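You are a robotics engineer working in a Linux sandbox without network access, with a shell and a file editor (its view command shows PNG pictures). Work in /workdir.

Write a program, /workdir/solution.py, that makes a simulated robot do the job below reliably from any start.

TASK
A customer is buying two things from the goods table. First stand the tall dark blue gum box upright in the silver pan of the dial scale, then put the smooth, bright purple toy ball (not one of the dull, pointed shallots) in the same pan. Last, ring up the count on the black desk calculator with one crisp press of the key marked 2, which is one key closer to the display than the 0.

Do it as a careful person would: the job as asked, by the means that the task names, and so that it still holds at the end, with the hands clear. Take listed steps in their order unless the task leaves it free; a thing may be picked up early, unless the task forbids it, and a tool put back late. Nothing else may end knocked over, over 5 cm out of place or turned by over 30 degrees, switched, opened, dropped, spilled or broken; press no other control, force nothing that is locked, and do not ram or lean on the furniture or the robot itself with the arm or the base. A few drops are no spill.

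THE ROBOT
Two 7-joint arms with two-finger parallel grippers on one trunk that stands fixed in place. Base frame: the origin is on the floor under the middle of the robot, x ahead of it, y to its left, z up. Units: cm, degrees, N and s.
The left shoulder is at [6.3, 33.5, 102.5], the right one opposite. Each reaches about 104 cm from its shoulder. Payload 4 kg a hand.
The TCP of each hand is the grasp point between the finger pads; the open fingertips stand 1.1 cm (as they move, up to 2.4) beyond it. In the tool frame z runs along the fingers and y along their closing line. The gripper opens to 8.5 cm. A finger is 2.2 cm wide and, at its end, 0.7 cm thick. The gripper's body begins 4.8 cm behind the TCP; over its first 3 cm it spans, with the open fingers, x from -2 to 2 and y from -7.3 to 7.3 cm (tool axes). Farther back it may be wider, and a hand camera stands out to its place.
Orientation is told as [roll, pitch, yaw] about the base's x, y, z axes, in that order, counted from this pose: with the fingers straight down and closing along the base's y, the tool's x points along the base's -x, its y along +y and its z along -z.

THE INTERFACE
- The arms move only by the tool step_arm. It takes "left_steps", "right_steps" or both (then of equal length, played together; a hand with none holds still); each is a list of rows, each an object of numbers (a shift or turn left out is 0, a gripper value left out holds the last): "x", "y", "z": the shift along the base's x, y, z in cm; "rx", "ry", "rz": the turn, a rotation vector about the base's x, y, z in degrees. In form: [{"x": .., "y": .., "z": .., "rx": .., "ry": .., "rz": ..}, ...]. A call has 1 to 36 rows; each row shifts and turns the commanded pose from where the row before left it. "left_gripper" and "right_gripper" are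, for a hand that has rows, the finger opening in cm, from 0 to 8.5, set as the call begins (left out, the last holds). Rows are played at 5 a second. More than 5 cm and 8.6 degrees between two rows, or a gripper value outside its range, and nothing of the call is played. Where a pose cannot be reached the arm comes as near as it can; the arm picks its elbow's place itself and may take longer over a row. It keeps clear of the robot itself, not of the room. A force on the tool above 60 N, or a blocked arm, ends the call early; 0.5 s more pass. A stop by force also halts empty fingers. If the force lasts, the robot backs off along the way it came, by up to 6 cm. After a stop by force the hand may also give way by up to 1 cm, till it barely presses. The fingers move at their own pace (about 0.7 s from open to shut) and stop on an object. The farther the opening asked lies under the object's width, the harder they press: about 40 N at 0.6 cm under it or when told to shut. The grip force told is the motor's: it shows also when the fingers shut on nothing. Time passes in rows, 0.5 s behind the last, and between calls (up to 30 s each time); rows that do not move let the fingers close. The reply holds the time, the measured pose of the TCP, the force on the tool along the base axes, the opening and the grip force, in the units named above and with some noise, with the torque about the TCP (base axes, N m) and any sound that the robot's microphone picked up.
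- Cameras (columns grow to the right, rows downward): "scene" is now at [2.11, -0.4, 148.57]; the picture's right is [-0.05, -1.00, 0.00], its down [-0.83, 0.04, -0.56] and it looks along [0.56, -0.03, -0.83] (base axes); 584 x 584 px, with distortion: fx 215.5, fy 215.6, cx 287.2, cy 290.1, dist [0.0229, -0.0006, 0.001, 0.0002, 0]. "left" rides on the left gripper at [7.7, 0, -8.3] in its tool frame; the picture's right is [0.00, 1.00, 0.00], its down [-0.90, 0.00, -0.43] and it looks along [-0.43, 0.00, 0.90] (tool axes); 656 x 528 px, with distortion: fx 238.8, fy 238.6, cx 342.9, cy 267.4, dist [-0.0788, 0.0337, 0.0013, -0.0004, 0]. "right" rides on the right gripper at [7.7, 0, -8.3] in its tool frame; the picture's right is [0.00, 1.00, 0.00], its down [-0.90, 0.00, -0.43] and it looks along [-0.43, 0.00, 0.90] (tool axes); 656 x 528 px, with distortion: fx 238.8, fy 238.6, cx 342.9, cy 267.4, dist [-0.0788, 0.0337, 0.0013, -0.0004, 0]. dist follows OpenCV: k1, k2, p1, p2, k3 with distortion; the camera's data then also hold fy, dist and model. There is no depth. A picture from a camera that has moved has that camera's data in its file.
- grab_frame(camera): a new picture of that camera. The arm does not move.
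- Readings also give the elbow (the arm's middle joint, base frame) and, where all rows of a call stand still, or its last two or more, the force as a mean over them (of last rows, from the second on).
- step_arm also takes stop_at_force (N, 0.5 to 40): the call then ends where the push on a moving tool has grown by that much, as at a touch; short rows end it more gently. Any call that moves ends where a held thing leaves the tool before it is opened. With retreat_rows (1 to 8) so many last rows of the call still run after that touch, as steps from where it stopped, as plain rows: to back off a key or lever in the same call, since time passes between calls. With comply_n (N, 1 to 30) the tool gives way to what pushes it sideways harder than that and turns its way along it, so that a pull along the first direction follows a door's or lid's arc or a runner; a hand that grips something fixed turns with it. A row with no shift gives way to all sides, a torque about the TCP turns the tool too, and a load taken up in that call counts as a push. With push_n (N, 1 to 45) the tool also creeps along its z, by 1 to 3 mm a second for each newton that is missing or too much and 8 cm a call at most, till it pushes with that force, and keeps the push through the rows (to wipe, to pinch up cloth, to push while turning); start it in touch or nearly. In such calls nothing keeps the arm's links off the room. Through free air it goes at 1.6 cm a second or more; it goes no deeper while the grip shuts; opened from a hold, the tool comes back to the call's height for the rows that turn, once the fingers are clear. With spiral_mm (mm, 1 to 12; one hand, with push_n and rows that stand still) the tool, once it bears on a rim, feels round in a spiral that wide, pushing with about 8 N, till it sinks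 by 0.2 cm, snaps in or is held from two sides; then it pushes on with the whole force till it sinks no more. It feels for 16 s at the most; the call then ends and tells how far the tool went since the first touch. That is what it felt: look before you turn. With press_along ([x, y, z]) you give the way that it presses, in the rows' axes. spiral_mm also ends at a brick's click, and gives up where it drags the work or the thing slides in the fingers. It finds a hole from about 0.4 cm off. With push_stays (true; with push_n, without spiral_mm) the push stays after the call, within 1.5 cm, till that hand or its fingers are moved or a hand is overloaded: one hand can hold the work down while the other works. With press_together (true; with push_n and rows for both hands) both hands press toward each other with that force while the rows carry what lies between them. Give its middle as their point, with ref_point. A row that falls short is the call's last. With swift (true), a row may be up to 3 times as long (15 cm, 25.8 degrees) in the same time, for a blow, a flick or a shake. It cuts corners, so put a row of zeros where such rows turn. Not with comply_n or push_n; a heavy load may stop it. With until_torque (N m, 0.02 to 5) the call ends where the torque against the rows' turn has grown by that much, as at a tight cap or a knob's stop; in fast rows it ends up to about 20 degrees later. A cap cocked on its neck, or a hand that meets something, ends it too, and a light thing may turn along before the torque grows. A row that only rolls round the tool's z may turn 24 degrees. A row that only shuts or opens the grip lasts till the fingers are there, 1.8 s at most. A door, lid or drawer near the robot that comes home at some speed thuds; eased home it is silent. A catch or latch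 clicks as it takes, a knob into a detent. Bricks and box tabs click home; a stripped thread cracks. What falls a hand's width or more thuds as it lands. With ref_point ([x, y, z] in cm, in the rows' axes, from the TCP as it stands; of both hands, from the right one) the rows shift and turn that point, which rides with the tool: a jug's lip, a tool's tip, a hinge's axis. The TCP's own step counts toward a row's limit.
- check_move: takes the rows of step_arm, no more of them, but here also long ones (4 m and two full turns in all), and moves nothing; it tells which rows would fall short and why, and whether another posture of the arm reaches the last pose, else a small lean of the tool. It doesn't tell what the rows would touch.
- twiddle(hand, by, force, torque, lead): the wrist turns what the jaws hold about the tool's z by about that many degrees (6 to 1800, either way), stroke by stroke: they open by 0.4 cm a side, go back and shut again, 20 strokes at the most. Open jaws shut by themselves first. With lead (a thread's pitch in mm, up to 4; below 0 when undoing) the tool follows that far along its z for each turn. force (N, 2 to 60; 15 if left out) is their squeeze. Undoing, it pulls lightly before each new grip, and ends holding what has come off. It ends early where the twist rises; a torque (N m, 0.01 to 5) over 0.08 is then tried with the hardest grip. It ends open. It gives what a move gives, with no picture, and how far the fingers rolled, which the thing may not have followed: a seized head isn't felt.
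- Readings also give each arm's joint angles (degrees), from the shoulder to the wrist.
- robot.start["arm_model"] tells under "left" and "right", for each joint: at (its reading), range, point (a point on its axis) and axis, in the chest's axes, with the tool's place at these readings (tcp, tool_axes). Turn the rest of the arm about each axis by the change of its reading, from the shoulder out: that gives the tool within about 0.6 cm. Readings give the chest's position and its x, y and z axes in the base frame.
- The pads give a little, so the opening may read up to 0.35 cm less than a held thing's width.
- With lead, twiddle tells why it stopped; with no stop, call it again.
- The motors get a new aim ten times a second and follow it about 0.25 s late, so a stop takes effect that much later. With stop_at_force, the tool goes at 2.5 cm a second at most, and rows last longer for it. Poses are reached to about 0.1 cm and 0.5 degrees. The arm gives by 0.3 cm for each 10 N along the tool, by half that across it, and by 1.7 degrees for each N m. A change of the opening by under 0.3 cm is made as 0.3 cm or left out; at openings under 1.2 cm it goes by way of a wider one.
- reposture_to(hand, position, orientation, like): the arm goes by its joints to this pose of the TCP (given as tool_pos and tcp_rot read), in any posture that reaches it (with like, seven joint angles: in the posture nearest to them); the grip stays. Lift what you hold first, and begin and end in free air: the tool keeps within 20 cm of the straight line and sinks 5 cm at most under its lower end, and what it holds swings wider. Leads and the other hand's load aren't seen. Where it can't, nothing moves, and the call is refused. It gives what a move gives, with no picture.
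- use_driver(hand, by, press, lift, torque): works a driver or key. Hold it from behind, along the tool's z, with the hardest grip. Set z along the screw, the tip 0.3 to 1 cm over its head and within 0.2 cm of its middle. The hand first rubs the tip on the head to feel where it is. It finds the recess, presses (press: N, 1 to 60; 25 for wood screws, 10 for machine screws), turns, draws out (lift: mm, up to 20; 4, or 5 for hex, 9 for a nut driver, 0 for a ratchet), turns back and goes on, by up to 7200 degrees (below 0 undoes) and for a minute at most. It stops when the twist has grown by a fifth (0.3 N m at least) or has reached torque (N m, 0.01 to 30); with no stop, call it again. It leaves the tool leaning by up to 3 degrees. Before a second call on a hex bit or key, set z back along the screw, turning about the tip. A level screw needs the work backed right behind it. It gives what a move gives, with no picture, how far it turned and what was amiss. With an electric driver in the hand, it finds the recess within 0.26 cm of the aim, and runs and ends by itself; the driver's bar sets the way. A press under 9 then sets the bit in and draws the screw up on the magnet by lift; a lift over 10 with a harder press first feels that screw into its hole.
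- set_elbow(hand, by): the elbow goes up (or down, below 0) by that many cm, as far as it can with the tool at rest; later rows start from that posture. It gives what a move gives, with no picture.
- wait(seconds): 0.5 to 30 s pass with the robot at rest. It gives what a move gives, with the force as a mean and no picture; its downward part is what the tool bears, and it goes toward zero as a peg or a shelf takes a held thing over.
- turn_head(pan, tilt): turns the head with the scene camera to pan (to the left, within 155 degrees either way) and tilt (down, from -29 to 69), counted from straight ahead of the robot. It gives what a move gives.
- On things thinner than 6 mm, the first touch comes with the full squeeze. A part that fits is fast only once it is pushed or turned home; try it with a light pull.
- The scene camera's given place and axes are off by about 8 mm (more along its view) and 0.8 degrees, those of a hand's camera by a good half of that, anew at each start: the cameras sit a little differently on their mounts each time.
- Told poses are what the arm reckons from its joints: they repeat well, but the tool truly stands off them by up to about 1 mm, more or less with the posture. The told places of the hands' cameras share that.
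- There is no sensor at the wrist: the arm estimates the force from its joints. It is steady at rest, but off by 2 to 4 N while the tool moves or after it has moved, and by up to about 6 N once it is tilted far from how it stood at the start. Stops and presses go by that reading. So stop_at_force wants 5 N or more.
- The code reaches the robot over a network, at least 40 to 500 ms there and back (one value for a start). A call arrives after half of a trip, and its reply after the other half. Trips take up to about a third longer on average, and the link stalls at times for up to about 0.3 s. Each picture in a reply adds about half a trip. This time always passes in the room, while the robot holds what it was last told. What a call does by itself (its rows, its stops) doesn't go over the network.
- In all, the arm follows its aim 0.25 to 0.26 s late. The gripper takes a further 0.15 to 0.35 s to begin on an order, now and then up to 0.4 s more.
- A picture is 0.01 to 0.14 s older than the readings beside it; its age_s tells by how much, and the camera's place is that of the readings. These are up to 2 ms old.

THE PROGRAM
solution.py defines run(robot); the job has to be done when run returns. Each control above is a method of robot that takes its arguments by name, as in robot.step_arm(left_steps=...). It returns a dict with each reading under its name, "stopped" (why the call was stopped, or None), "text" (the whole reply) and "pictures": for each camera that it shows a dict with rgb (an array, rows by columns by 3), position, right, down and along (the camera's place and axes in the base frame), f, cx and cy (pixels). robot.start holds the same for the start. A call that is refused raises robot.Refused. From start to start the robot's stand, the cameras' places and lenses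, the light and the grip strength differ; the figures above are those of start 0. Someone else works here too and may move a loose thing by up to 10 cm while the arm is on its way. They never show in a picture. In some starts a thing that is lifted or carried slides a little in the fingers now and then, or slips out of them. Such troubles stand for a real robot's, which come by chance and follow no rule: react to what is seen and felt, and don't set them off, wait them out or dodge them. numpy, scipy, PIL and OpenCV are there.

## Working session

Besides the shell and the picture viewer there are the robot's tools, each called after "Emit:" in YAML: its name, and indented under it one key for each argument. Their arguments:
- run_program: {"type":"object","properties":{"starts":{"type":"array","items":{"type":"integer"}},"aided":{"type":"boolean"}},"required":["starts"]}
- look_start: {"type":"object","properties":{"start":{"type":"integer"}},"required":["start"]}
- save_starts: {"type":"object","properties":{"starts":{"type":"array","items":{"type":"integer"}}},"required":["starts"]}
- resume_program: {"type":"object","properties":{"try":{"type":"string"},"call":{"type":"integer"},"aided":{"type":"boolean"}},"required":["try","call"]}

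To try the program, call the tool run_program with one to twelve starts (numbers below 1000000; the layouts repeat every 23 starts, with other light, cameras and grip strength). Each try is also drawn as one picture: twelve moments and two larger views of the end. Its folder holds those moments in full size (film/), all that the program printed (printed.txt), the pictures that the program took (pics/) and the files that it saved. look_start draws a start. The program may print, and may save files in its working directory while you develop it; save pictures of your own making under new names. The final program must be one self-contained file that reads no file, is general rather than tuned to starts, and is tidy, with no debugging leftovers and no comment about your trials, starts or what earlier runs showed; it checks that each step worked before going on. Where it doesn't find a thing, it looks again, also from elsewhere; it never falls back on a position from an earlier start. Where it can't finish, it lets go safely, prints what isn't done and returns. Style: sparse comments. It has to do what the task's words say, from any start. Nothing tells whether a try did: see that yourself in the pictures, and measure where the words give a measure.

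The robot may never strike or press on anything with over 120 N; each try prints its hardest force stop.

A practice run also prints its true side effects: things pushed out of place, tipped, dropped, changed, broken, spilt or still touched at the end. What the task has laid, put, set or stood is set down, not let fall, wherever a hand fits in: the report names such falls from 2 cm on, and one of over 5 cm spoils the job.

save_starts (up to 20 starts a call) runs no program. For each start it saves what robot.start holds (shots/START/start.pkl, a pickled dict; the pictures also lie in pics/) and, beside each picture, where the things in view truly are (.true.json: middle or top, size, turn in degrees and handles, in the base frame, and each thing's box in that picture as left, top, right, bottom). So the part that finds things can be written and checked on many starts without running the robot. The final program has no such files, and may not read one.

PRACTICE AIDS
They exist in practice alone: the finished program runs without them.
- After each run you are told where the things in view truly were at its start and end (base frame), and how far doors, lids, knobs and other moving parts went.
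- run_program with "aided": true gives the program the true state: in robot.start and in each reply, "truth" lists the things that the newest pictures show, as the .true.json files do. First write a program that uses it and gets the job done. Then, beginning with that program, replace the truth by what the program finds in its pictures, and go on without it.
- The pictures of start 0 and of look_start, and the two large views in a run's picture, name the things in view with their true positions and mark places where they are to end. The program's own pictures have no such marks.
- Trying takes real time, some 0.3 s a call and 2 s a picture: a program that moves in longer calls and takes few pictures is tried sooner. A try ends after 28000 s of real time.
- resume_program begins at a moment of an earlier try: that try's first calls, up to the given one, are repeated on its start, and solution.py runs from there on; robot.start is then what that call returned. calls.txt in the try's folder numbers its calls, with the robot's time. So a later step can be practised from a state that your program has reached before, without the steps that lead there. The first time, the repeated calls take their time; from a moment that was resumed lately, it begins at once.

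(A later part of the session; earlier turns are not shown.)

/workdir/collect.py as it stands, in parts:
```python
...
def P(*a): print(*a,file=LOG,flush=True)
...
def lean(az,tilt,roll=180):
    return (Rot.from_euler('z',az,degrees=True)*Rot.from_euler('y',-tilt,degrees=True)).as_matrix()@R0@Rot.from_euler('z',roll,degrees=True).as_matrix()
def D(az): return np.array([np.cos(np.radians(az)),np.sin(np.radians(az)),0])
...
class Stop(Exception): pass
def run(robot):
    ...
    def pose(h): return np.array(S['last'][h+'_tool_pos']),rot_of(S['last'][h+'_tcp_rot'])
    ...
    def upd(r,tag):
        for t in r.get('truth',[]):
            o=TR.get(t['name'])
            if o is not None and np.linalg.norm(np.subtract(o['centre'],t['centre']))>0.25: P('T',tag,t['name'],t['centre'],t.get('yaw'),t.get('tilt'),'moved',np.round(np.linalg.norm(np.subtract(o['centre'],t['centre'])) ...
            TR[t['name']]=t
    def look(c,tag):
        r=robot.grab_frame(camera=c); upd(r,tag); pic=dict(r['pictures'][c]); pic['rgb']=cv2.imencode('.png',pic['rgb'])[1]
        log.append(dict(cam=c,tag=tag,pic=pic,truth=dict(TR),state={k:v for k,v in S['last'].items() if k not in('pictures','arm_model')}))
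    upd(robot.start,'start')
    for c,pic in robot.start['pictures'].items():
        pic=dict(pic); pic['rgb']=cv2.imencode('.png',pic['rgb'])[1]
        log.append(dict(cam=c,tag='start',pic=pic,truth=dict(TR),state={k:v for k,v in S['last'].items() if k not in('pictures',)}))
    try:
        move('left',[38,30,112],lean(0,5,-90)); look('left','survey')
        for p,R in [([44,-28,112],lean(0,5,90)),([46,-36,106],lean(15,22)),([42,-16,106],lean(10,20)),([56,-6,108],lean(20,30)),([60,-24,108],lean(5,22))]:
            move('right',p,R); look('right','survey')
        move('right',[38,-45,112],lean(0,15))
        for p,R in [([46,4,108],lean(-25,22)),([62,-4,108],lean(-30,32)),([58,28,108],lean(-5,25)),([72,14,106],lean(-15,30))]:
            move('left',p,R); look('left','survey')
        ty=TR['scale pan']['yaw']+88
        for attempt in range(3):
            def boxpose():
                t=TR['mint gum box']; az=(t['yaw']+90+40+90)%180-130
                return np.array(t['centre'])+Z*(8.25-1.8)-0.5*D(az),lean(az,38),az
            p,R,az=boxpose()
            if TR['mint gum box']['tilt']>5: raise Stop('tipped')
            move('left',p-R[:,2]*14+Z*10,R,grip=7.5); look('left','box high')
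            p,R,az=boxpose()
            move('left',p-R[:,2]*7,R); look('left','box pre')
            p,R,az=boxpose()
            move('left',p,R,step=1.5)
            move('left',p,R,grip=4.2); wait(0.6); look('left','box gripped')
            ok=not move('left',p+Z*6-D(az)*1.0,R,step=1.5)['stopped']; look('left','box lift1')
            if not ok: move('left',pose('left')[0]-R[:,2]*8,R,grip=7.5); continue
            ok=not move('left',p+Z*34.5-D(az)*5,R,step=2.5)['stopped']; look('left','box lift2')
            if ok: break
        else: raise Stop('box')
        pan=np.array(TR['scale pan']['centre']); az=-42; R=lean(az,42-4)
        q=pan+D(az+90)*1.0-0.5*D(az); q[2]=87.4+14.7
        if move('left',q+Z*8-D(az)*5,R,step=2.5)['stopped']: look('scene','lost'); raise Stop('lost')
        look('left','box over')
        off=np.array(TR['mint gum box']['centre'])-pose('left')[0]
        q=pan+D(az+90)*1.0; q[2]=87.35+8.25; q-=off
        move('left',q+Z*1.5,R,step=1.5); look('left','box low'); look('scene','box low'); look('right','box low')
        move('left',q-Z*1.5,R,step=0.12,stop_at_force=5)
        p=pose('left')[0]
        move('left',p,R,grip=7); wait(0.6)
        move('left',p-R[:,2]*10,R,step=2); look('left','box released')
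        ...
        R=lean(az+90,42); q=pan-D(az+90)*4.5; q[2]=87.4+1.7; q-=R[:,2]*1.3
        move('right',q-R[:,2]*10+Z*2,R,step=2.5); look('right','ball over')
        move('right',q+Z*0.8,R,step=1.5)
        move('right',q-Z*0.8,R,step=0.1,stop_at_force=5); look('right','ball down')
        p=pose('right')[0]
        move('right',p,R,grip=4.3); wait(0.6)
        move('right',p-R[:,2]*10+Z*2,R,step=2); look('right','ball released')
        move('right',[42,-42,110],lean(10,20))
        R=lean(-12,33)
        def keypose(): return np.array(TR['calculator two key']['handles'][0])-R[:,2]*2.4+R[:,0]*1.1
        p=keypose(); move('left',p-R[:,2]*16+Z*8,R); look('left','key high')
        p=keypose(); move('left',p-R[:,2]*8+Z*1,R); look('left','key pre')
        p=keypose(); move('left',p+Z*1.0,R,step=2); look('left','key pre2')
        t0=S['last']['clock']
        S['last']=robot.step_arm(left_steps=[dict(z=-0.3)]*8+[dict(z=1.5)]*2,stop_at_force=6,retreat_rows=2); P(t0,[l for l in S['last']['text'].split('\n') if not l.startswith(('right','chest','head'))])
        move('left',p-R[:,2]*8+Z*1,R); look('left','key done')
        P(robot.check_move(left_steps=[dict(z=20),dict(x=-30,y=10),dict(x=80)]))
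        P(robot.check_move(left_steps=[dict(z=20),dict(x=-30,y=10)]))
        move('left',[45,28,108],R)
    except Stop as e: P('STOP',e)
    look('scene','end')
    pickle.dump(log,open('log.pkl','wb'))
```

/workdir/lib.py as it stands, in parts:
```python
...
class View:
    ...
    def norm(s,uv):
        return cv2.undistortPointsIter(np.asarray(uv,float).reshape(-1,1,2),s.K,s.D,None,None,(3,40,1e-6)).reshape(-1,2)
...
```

Emit:
run_program:
  starts: [9]
  aided: true

```text
start 9: the program ran to its end; ended at 51 s after 37 calls; force stops 0; side effects: gum box is still touched; picture: runs/010_start9/film.png
truly, at the start (base frame, cm): mint gum box middle [84.8, -8.8, 69.7], turned -135.0 degrees; scale pan middle [74.6, -26.2, 89.7], turned -137.0 degrees; toy ball middle [59.3, -20.9, 63.2], turned -139.0 degrees; calculator two key middle [88.9, 11.7, 63.4], slid to -0.0 (shut 0.0, open 0.2)
truly, at the end (base frame, cm): mint gum box middle [72.0, -22.4, 102.7], turned -132.0 degrees; scale pan middle [74.6, -26.2, 89.7], turned -137.0 degrees; toy ball middle [59.3, -20.9, 63.2], turned -139.0 degrees; calculator two key middle [88.9, 11.7, 63.4], slid to -0.0 (shut 0.0, open 0.2); price card middle [74.6, -26.2, 87.4], its own corners [[74.8, -20.9, 87.3], [69.8, -28.4, 87.3], [74.5, -31.5, 87.3], [79.5, -23.9, 87.3]], 100% lying open; ginger jar lid middle [89.7, -19.1, 81.6], turned -139.0 degrees; scale needle middle [69.1, -19.0, 74.3], turned to -0.1 degrees (shut -60.0, open 420.0); dial scale middle [75.2, -25.7, 72.6], turned -137.0 degrees; jug middle [64.7, -7.3, 71.4], turned -27.0 degrees; ribbed bucket lid middle [106.8, -5.7, 93.2], turned 56.0 degrees; ginger jar middle [89.7, -19.1, 72.1], turned -139.0 degrees
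truly, parts that move: calculator two key slides from 0 (shut) to 2 (open) mm: -0 at the start, -0 to -0 on the way, -0 at the end; scale needle turns from -60 (shut) to 420 (open) degrees: -0.1 at the start, -0.1 to -0.1 on the way, -0.1 at the end; calculator clear key slides from 0 (shut) to 2 (open) mm: -0 at the start, -0 to -0 on the way, -0 at the end; calculator plus key slides from 0 (shut) to 2 (open) mm: -0 at the start, -0 to -0 on the way, -0 at the end; calculator equals key slides from 0 (shut) to 2 (open) mm: -0 at the start, -0 to -0 on the way, -0 at the end; scale platform slides from -2 (shut) to 16 (open) mm: -0 at the start, -0 to -0 on the way, -0 at the end; calculator minus key slides from 0 (shut) to 2 (open) mm: -0 at the start, -0 to -0 on the way, -0 at the end; ribbed bucket handle turns from 0 (shut) to 120 (open) degrees: -0 at the start, -0 to -0 on the way, -0 at the end
```

```bash
cd /workdir; cut -c1-400 runs/010_start9/out.txt | sed 's/None \[\]//; s/  */ /g'
```

```text
 m l [ 38 30 112] [0. 0.1 0. ] [23 -3 16 96 1 82 83] 8.51 0.0 [-0.2, -1.1, 0.1] 3.1 
 m r [ 44 -28 112] [ 0.1 -0. 0. ] [29 5 25 87 -2 82 85] 8.51 0.1 [0.4, 0.6, -0.5] 6.6 
 m r [ 46 -36 106] [-0. -0. 0.1] [ 20 -1 31 109 -11 52 32] 8.51 0.1 [1.0, 1.9, -0.8] 9.7 
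 m r [ 42 -16 106] [-0. 0. 0.] [ 35 0 4 108 8 53 -24] 8.51 0.1 [1.5, 0.5, -0.8] 12.2 
 m r [ 56 -6 108] [ 0.1 -0.1 -0.1] [ 37 15 8 89 4 45 -12] 8.51 0.1 [0.1, 0.5, -2.6] 14.2 
 m r [ 60 -24 108] [-0. -0.1 0.1] [19 16 13 84 -3 57 -1] 8.51 0.0 [0.8, 1.2, -1.8] 16.3 
 m r [ 38 -45 112] [-0.1 -0. 0. ] [ 3 -7 25 101 -2 71 23] 8.51 0.0 [1.3, -0.2, -1.3] 19.2 
 m l [ 46 4 108] [0. 0. 0.] [ 53 10 17 93 1 55 -12] 8.51 0.0 [-0.6, 0.9, -1.3] 22.4 
 m l [ 62 -4 108] [ 0.1 -0. -0. ] [42 28 13 72 -6 48 0] 8.51 0.0 [-1.0, -0.7, -0.5] 24.7 
 m l [ 58 28 108] [-0.1 0.1 -0.1] [24 11 23 93 -7 51 6] 8.51 0.1 [-0.3, 0.1, -1.4] 27.8 
 m l [ 72 14 106] [ 0.1 0. -0. ] [ 26 32 19 68 -14 51 8] 8.51 0.0 [0.0, -1.1, -1.3] 30.3 
T survey shallot [77.7, 8.6, 62.9] -139.0 0 moved 3.8 30.3
T survey shallot [72.1, 3.7, 63.1] 1.0 0 moved 7.4 30.3
 m l [78.4 -2.4 97.2] [0. 0. 0.1] [ 19 50 0 54 -21 42 36] 7.52 0.1 [-1.0, 0.9, -0.2] 32.5 
T box high shallot [78.7, 4.7, 62.9] 71.0 0 moved 6.7 32.5
T box high shallot [72.1, 3.7, 63.1] 1.0 0 moved 6.7 32.5
T box high shallot [74.8, 6.2, 63.0] -69.0 0 moved 3.7 32.5
 m l [81.4 -5.4 81.7] [-0. -0. -0.] [ 21 65 -2 50 -24 30 40] 7.52 0.1 [-0.3, -0.7, -0.4] 34.7 
T box pre shallot [78.7, 4.7, 62.9] 71.0 0 moved 4.2 34.7
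T box pre shallot [72.1, 3.7, 63.1] 1.0 0 moved 6.7 34.7
T box pre shallot [74.8, 6.2, 63.0] -69.0 0 moved 3.7 34.7
 m l [84.4 -8.4 76.2] [-0. 0. 0.1] [ 23 77 0 32 -23 36 36] 7.52 0.0 [-0.6, -0.3, -1.2] 36.8 
 m l [84.4 -8.4 76.2] [ 0.1 -0. 0.2] [ 23 78 0 31 -23 37 36] 4.99 34.0 [-2.7, 1.6, 3.3] 38.3 
T box gripped shallot [78.7, 4.7, 62.9] 71.0 0 moved 4.2 39.6
T box gripped shallot [72.1, 3.7, 63.1] 1.0 0 moved 6.7 39.6
T box gripped shallot [74.8, 6.2, 63.0] -69.0 0 moved 3.7 39.6
 m l [83.7 -7.7 82.2] [-0.3 0. -0.6] [ 22 71 0 37 -22 38 35] 4.88 39.3 [-1.1, -0.9, -2.7] 41.5 
T box lift1 mint gum box [84.0, -8.1, 75.2] -135.0 1 moved 5.5 41.5
T box lift1 shallot [78.7, 4.7, 62.9] 71.0 0 moved 4.2 41.5
T box lift1 shallot [72.1, 3.7, 63.1] 1.0 0 moved 6.7 41.5
 m l [ 80.9 -4.9 110.6] [-0.1 0. 0.3] [ 21 62 5 1 -19 79 21] 4.8 26.0 [-0.9, -0.8, -4.2] 45.6 
T box lift2 mint gum box [81.4, -5.4, 104.0] -135.0 1 moved 29.0 45.6
 m l [ 71.2 -21.8 110.1] [ 0.1 -0. -0.2] [ 39 63 26 2 -27 77 3] 4.8 25.8 [-1.2, -0.8, -5.5] 48.9 
T box over mint gum box [71.7, -22.2, 103.1] -132.0 0 moved 19.4 48.9
 m l [ 74.8 -25.1 103.9] [-3.4 3. 5.5] [ 40 63 27 1 -28 76 2] 4.8 24.9 [0.0, -1.6, -4.1] 50.8 None ['left hand out of reach, approached as far as the arm can: row 1 (row 1: joint 4 at its end (1 is at the shoulder); short by 0.7 cm and 0.0 degrees)']
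STOP short
T end mint gum box [72.0, -22.4, 102.7] -132.0 0 moved 0.5 50.8
```

```bash
cd /workdir; python3 - <<'E'
s=open('collect.py').read()
s=s.replace("if o is not None and np.linalg","if o is not None and t['name']!='shallot' and np.linalg")
s=s.replace("""        ty=TR['scale pan']['yaw']+88
""","""        ty=TR['scale pan']['yaw']+88
        SH=np.array([6.3,33.5,102.5]); pan=np.array(TR['scale pan']['centre'])
        for TL in range(40,60,2):
            if np.linalg.norm(np.r_[pan[:2],109]-D(-42)*2-31*lean(-42,TL)[:,2]-SH)<70.5: break
        P('lean',TL)
""")
s=s.replace("Z*(8.25-1.8)-0.5*D(az),lean(az,38),az","Z*(8.25-2.7)-1.3*D(az),lean(az,TL),az")
s=s.replace("p+Z*34.5-D(az)*5","p+Z*34.5-D(az)*6").replace("R=lean(az,42-4)","R=lean(az,TL)").replace("q=pan+D(az+90)*1.0-0.5*D(az); q[2]=87.4+14.7","q=pan+D(az+90)*1.0-1.3*D(az); q[2]=87.4+13.8").replace("q+Z*8-D(az)*5","q+Z*8.5-D(az)*2")
s=s.replace("R=lean(-12,33)\n","R=lean(-12,36)\n")
open('collect.py','w').write(s)
E
cp collect.py solution.py
```

```text
(no output)
```

Emit:
run_program:
  starts: [9,15]
  aided: true

```text
start 9: the program ran to its end; ended at 121 s after 83 calls; force stops 0; side effects: none; picture: runs/011_start9/film.png
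truly, at the start (base frame, cm): mint gum box middle [84.8, -8.8, 69.7], turned -135.0 degrees; scale pan middle [74.6, -26.2, 89.7], turned -137.0 degrees; toy ball middle [59.3, -20.9, 63.2], turned -139.0 degrees; calculator two key middle [88.9, 11.7, 63.4], slid to -0.0 (shut 0.0, open 0.2)
truly, at the end (base frame, cm): mint gum box middle [75.3, -25.5, 95.6], turned -132.0 degrees; scale pan middle [74.6, -26.2, 89.6], turned -137.0 degrees; toy ball middle [70.7, -30.4, 89.0], turned -145.0 degrees; calculator two key middle [88.9, 11.7, 63.4], slid to -0.0 (shut 0.0, open 0.2); price card middle [74.7, -26.3, 87.3], its own corners [[74.9, -21.0, 87.3], [69.9, -28.5, 87.3], [74.5, -31.6, 87.3], [79.5, -24.1, 87.3]], 100% lying open
truly, parts that move: calculator two key slides from 0 (shut) to 2 (open) mm: -0 at the start, -0 to -0 on the way, -0 at the end; scale needle turns from -60 (shut) to 420 (open) degrees: -0.1 at the start, -0.1 to 11.7 on the way, 10.7 at the end; calculator clear key slides from 0 (shut) to 2 (open) mm: -0 at the start, -0 to -0 on the way, -0 at the end; calculator plus key slides from 0 (shut) to 2 (open) mm: -0 at the start, -0 to -0 on the way, -0 at the end; calculator equals key slides from 0 (shut) to 2 (open) mm: -0 at the start, -0 to -0 on the way, -0 at the end; calculator minus key slides from 0 (shut) to 2 (open) mm: -0 at the start, -0 to -0 on the way, -0 at the end; scale platform slides from -2 (shut) to 16 (open) mm: -0 at the start, -0 to -0 on the way, -0 at the end; salt heap slides from -77 (shut) to 6 (open) mm: -0.1 at the start, -0.1 to -0.1 on the way, -0.1 at the end

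start 15: the program ran to its end; ended at 121 s after 83 calls; force stops 0; side effects: none; picture: runs/011_start15/film.png
truly, at the start (base frame, cm): mint gum box middle [76.5, 6.5, 69.7], turned -124.0 degrees; scale pan middle [69.9, -12.5, 89.7], turned -126.0 degrees; toy ball middle [53.8, -10.3, 63.2], turned -128.0 degrees; calculator two key middle [76.6, 27.4, 63.4], slid to -0.0 (shut 0.0, open 0.2)
truly, at the end (base frame, cm): mint gum box middle [70.5, -11.7, 95.6], turned -131.0 degrees; scale pan middle [69.9, -12.5, 89.6], turned -126.0 degrees; toy ball middle [67.0, -15.9, 89.0], turned -140.0 degrees; calculator two key middle [76.6, 27.4, 63.4], slid to -0.0 (shut 0.0, open 0.2)
truly, parts that move: calculator two key slides from 0 (shut) to 2 (open) mm: -0 at the start, -0 to -0 on the way, -0 at the end; scale needle turns from -60 (shut) to 420 (open) degrees: -0.1 at the start, -0.1 to 10.7 on the way, 10.7 at the end; ribbed bucket handle turns from 0 (shut) to 120 (open) degrees: -0 at the start, -0 to -0 on the way, -0 at the end; calculator plus key slides from 0 (shut) to 2 (open) mm: -0 at the start, -0 to -0 on the way, -0 at the end; calculator equals key slides from 0 (shut) to 2 (open) mm: -0 at the start, -0 to -0 on the way, -0 at the end; calculator zero key slides from 0 (shut) to 2 (open) mm: -0 at the start, -0 to -0 on the way, -0 at the end; calculator minus key slides from 0 (shut) to 2 (open) mm: -0 at the start, -0 to -0 on the way, -0 at the end; scale platform slides from -2 (shut) to 16 (open) mm: -0 at the start, -0 to -0 on the way, -0 at the end
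```

```bash
cd /workdir; tail -n +12 runs/011_start9/out.txt | cut -c1-700 | sed 's/None \[\]//; s/  */ /g'; echo; tail -n +12 runs/011_start15/out.txt | sed 's/None \[\]//; s/  */ /g' | cut -c1-90 | head -22
```

```text
lean 50
 m l [76.3 -0.3 94.2] [-0. 0. 0.3] [ 4 48 -24 78 -26 13 54] 7.52 0.0 [-1.0, -0.3, -0.7] 34.3 
 m l [80.1 -4.1 79.7] [ 0. 0. -0.2] [ 6 68 -28 68 -22 3 59] 7.52 0.1 [-0.5, -0.3, -1.8] 36.3 
 m l [83.9 -7.9 75.2] [-0.1 -0. 0. ] [ 12 76 -24 52 -22 9 56] 7.52 0.0 [-1.2, 1.9, -0.9] 38.4 
 m l [83.9 -7.9 75.2] [0. 0. 0.1] [ 12 76 -23 51 -22 10 56] 5.73 41.3 [-0.8, 1.7, -1.3] 39.8 
 m l [83.2 -7.2 81.2] [ 0.1 -0.2 -0.1] [ 13 69 -19 56 -27 12 56] 5.25 41.9 [1.0, 0.8, -3.4] 43.7 
T box lift1 mint gum box [84.4, -8.4, 75.4] -135.0 0 moved 5.6 43.7
 m l [ 79.6 -3.6 109.8] [ 0. -0.1 -0.2] [ 17 43 -5 52 -25 40 38] 5.2 40.7 [-0.6, 0.4, -6.2] 47.2 
T box lift2 mint gum box [80.8, -4.7, 104.0] -135.0 0 moved 29.1 47.2
 m l [ 72.8 -23.2 109.7] [0. 0.1 0.1] [ 42 49 10 40 -15 40 9] 4.61 17.2 [0.5, -1.1, -2.6] 50.2 
T box over mint gum box [74.1, -24.3, 103.9] -132.0 1 moved 20.7 50.2
 m l [ 74. -24.3 103. ] [ 0. 0. -0.] [ 42 53 9 44 -15 32 10] 4.61 16.5 [0.7, -1.1, -3.0] 52.3 
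T box low mint gum box [75.3, -25.4, 97.2] -131.0 1 moved 6.9 52.3
 m l [ 74. -24.3 100. ] [-0.1 -0. 1.5] [ 42 54 8 46 -15 29 10] 4.61 17.3 [-1.4, 0.5, -1.0] 57.8 stopped in row 19 (left hand): the force on the tool changed by as muc []
 m l [ 73.9 -24.3 101.5] [ 0. 0. -0.1] [ 42 54 8 45 -15 31 11] 7.04 0.0 [-1.2, 0.7, 0.1] 59.4 
 m l [ 68.2 -19.2 107.9] [-0. 0. -0.1] [ 42 39 6 63 -14 27 12] 7.04 0.0 [1.5, 0.8, -0.1] 62.6 
T box released mint gum box [75.3, -25.5, 95.6] -132.0 0 moved 1.5 62.6
 m l [ 45 25 112] [ 0. -0.2 -0. ] [28 -3 19 99 -2 64 11] 0.0 36.1 [-0.2, -0.4, -0.5] 67.0 
 m r [ 48.6 -27.2 91.4] [-0. 0. -0.] [ -2 17 7 121 -46 35 95] 4.51 0.3 [-0.2, 1.8, -0.9] 69.3 
 m r [ 54.4 -24.3 75. ] [-0. 0.1 -0. ] [-15 46 -17 116 -79 9 132] 4.51 0.0 [0.6, 0.7, -1.0] 71.4 
 m r [ 57.5 -23. 68.7] [ 0. -0.1 0.1] [-25 62 -36 109 -77 -8 137] 4.51 0.1 [0.6, 0.6, -1.5] 73.3 
 m r [ 58.9 -21.3 64.3] [ 0. 0. -0.] [-25 72 -40 105 -66 -15 132] 4.51 0.0 [0.6, 0.2, -0.4] 76.6 
 m r [ 58.9 -21.3 64.3] [-0. -0.1 0.1] [-24 71 -39 105 -68 -14 133] 3.36 21.8 [1.4, 0.5, -1.1] 78.0 
 m r [ 58.6 -21.7 69.2] [-0. 0.1 0. ] [-21 61 -34 107 -86 -7 144] 3.36 21.6 [0.1, 1.6, -1.8] 81.5 
T ball lift1 toy ball [59.2, -21.1, 68.0] -139.0 0 moved 4.8 81.5
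 m r [ 53.4 -23.2 79. ] [-0.1 0. 0. ] [ -8 38 -10 119 -71 14 119] 3.36 22.1 [1.5, 1.4, -2.6] 83.9 
 m r [ 52.7 -22.4 100. ] [-0. -0.1 0. ] [ 9 14 12 106 -33 47 71] 3.36 21.4 [0.2, 0.5, -3.1] 86.4 
T ball lift2 toy ball [53.2, -22.0, 98.8] -139.0 0 moved 31.4 86.4
 m r [ 66.5 -35.2 99.5] [ 0. 0.1 -0.1] [-13 32 10 87 -56 58 100] 3.36 21.4 [-0.3, 2.0, -1.8] 89.1 
T ball over toy ball [67.2, -34.4, 98.5] -141.0 15 moved 18.7 89.1
 m r [ 71. -30.2 90.9] [0.1 0. 0.1] [ -9 42 8 87 -63 48 105] 3.36 21.8 [-0.7, 1.2, -1.3] 91.8 
 m r [ 71. -30.2 89.3] [-0.1 -0. 0.6] [ -9 43 7 87 -63 47 107] 3.36 22.2 [0.6, 0.8, 1.1] 95.6 stopped in row 16 (right hand): the force on the tool changed by as mu []
T ball down toy ball [71.6, -29.5, 89.0] -140.0 15 moved 11.6 95.6
 m r [ 70.9 -30.2 89.8] [ 0. 0. -0.1] [ -9 43 7 87 -63 47 106] 4.32 0.1 [0.4, 1.2, -0.6] 97.4 
 m r [ 66.4 -35.2 99.3] [-0.1 -0. 0. ] [-14 32 10 87 -55 58 100] 4.32 0.0 [0.1, 1.9, -2.5] 100.6 
T ball released toy ball [70.7, -30.4, 89.0] -145.0 58 moved 1.3 100.6
 m r [ 42 -42 110] [ 0. -0.1 0. ] [ -1 -5 19 104 -9 63 34] 4.32 0.1 [1.4, 0.3, -1.5] 103.2 
 m l [79.2 13.8 87.2] [-0.1 0.1 0.1] [ 22 48 12 76 -20 20 12] 0.0 36.9 [-0.9, -1.7, -0.9] 106.8 
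 m l [83.8 12.8 73.8] [ 0. 0. -0.1] [ 19 66 9 65 -21 13 12] 0.0 36.0 [-1.5, -1.1, 0.9] 109.5 
 m l [88.4 11.8 67.3] [ 0.1 -0. 0.1] [ 19 79 14 46 -24 19 11] 0.0 35.8 [-0.9, -2.0, -0.7] 111.3 
111.3 ['clock: 115.5', 'left_tool_pos: [88.5, 11.73, 69.13]', 'left_tcp_rot: [0.0, 36.1, 168.1]', 'left_ft_force: [-0.6, -1.5, 0.5]', 'left_wrist_torque: [0.01, 0.07, 0.37]', 'left_grip_width: 0.0', 'left_grip_force: 36.3', 'left_joint angles: [19.9, 77.3, 14.2, 47.6, -24.3, 20.8, 10.8]', 'left_elbow: [44.79, 19.5, 111.59]', "left joints allow a turn about the tool's z of: [210.0, -210.0]", 'a touch in row 7; it went on from row 9', 'heard: click']
 m l [83.8 12.8 73.8] [-0.1 0.1 -0. ] [ 19 66 9 65 -23 13 15] 0.0 36.2 [0.3, -0.5, -0.5] 116.6 
{'stopped': None, 'text': 'left hand would fall short: row 3 (row 3: joint 4 at its end (1 is at the shoulder); short by 38.5 cm and 0.0 degrees; no clear posture reaches the last pose from here)', 'left hand would fall short': 'row 3 (row 3: joint 4 at its end (1 is at the shoulder); short by 38.5 cm and 0.0 degrees; no clear posture reaches the last pose from here)', 'truth': [{'name': 'mint gum box', 'centre': [75.3, -25.5, 95.6], 'size': [4.8, 8.5, 16.5], 'yaw': -132.0, 'tilt': 0, 'foot_top_z': [87.3, 103.8]}, {'name': 'scale pan', 'centre': [74.6, -26.2, 89.6], 'size': [25.4, 25.4, 5.5], 'yaw': -137.0, 'tilt': 0, 'foot_top_z': [86.9, 92.4]}, {'name': 'toy ball', 'centre': [70.7, -30.4, 
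{'stopped': None, 'text': 'every row is in reach', 'every row is in reach': '', 'truth': [{'name': 'mint gum box', 'centre': [75.3, -25.5, 95.6], 'size': [4.8, 8.5, 16.5], 'yaw': -132.0, 'tilt': 0, 'foot_top_z': [87.3, 103.8]}, {'name': 'scale pan', 'centre': [74.6, -26.2, 89.6], 'size': [25.4, 25.4, 5.5], 'yaw': -137.0, 'tilt': 0, 'foot_top_z': [86.9, 92.4]}, {'name': 'toy ball', 'centre': [70.7, -30.4, 89.0], 'size': [3.4, 3.4, 3.4], 'yaw': -145.0, 'tilt': 58, 'foot_top_z': [86.5, 91.5]}, {'name': 'calculator two key', 'centre': [88.9, 11.7, 63.4], 'handles': [[88.9, 11.7, 63.7]], 'moves': 'slides', 'axis': [0.0, 0.0, -1.0], 'now': -0.0, 'shut_open': [0.0, 0.2]}, {'name': 'calculator clear
 m l [ 45 28 108] [ 0. -0. -0.] [ 22 -12 15 121 0 34 5] 0.0 35.9 [0.3, 0.1, -1.1] 120.9 

lean 40
 m l [68. 12.3 96. ] [-0. -0.2 0. ] [ 2 31 -14 96 -24 16 43] 7.52 0.1 [0.0, 1.6, -0.5] 33.
 m l [71.7 9.7 80.6] [ 0. 0. -0.1] [ 1 52 -20 93 -22 -1 47] 7.52 0.0 [-1.0, 1.4, -1.5] 35.
 m l [75.4 7.2 75.2] [-0. -0. 0.1] [ 5 60 -18 83 -21 0 46] 7.52 0.1 [-0.4, 0.4, -0.6] 37.7
 m l [75.4 7.2 75.2] [-0. 0. 0.] [ 4 61 -18 83 -21 0 47] 5.76 38.6 [-1.4, 1.4, 0.8] 39.9 
 m l [74.6 7.8 81.2] [ 0.1 0. -0.1] [ 5 53 -16 86 -22 3 44] 4.84 36.4 [-0.4, 0.9, -3.9] 43
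T box lift1 mint gum box [76.1, 6.9, 75.3] -124.0 1 moved 5.5 43.8
 m l [ 70.4 10.6 109.8] [-0. -0.1 0. ] [ 12 26 -1 76 -18 41 30] 4.8 34.3 [-0.4, 1.1, -3.3]
T box lift2 mint gum box [71.8, 9.6, 103.9] -124.0 1 moved 29.0 47.2
 m l [ 68.1 -9.5 109.7] [ 0. -0. -0.] [ 31 35 0 61 -10 43 15] 4.68 31.8 [-1.4, 0.3, -3.6] 
T box over mint gum box [69.4, -10.7, 103.8] -132.0 1 moved 20.4 50.2
 m l [ 69.3 -10.6 103. ] [-0. 0. -0.] [ 32 39 1 65 -13 36 18] 4.68 31.5 [-0.5, 1.4, -3.0] 
T box low mint gum box [70.5, -11.7, 97.1] -132.0 1 moved 6.9 52.3
 m l [ 69.3 -10.6 100. ] [-0. 0. 1.5] [ 32 40 1 67 -13 33 19] 4.64 23.5 [-1.3, 2.3, -1.3] 
 m l [ 69.3 -10.6 101.5] [-0. 0. 0.] [ 32 40 1 67 -13 34 18] 7.04 0.2 [-1.3, 1.9, -1.2] 59
 m l [ 64.5 -6.3 109.1] [-0.1 -0. 0. ] [ 31 28 1 74 -12 38 18] 7.04 0.1 [-1.0, 1.0, -1.2] 
T box released mint gum box [70.5, -11.7, 95.6] -131.0 0 moved 1.5 62.0
 m l [ 45 25 112] [-0. 0.1 -0.1] [20 -2 11 99 -3 64 12] 0.0 29.8 [-0.4, 1.5, -0.6] 65.2 
 m r [ 44.5 -18.5 91.4] [-0.1 0. -0. ] [ 3 15 -1 124 -44 32 92] 4.52 0.0 [0.7, 0.1, 0.1] 6
 m r [ 49.6 -14.6 75. ] [-0. -0. 0.] [-15 50 -36 120 -68 -6 124] 4.52 0.1 [0.6, -0.4, 0.4]
 m r [ 52.4 -12.7 68.7] [ 0. 0. -0.] [-15 64 -40 113 -61 -13 122] 4.52 0.0 [0.3, -1.0, -0.
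 m r [ 53.5 -10.8 64.3] [-0.1 -0.1 -0. ] [-14 72 -41 109 -56 -18 120] 4.52 0.7 [0.2, -0.4,
```

```bash
cd /workdir; python3 - <<'E'
s=open('collect.py').read()
s=s.replace("Z*(8.25-2.7)-1.3*D(az),lean(az,TL),az","Z*8.25-4.25*D(az)+2.2*lean(az,TL)[:,2],lean(az,TL),az")
s=s.replace("q=pan+D(az+90)*1.0-1.3*D(az); q[2]=87.4+13.8","q=pan+D(az+90)*1.0-2.7*D(az); q[2]=87.4+15").replace("p+Z*34.5-D(az)*6","p+Z*34-D(az)*5").replace("q+Z*8.5-D(az)*2","q+Z*8-D(az)*2")
s=s.replace("np.r_[pan[:2],109]-D(-42)*2","np.r_[pan[:2],110.4]-D(-42)*4")
s=s.replace("""        P(robot.check_move(left_steps=[dict(z=20),dict(x=-30,y=10),dict(x=80)]))
        P(robot.check_move(left_steps=[dict(z=20),dict(x=-30,y=10)]))
""","")
s=s.replace("    def look(c,tag):\n","""    def look(c,tag):
        look_(c,tag)
        if c!='scene' and tag.split()[-1] in ('gripped','lift1','lift2','over','low'):
            t=TR['mint gum box' if tag[:3]=='box' else 'toy ball']; p,R=pose('left' if tag[:3]=='box' else 'right'); P('H',tag,np.round(np.array(t['centre'])-p,1),t['tilt'],S['last'][('left' if tag[:3]=='box' else 'right')+'_grip_width'])
    def look_(c,tag):
""")
open('collect.py','w').write(s)
E
cp collect.py solution.py
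```

```text
(no output)
```

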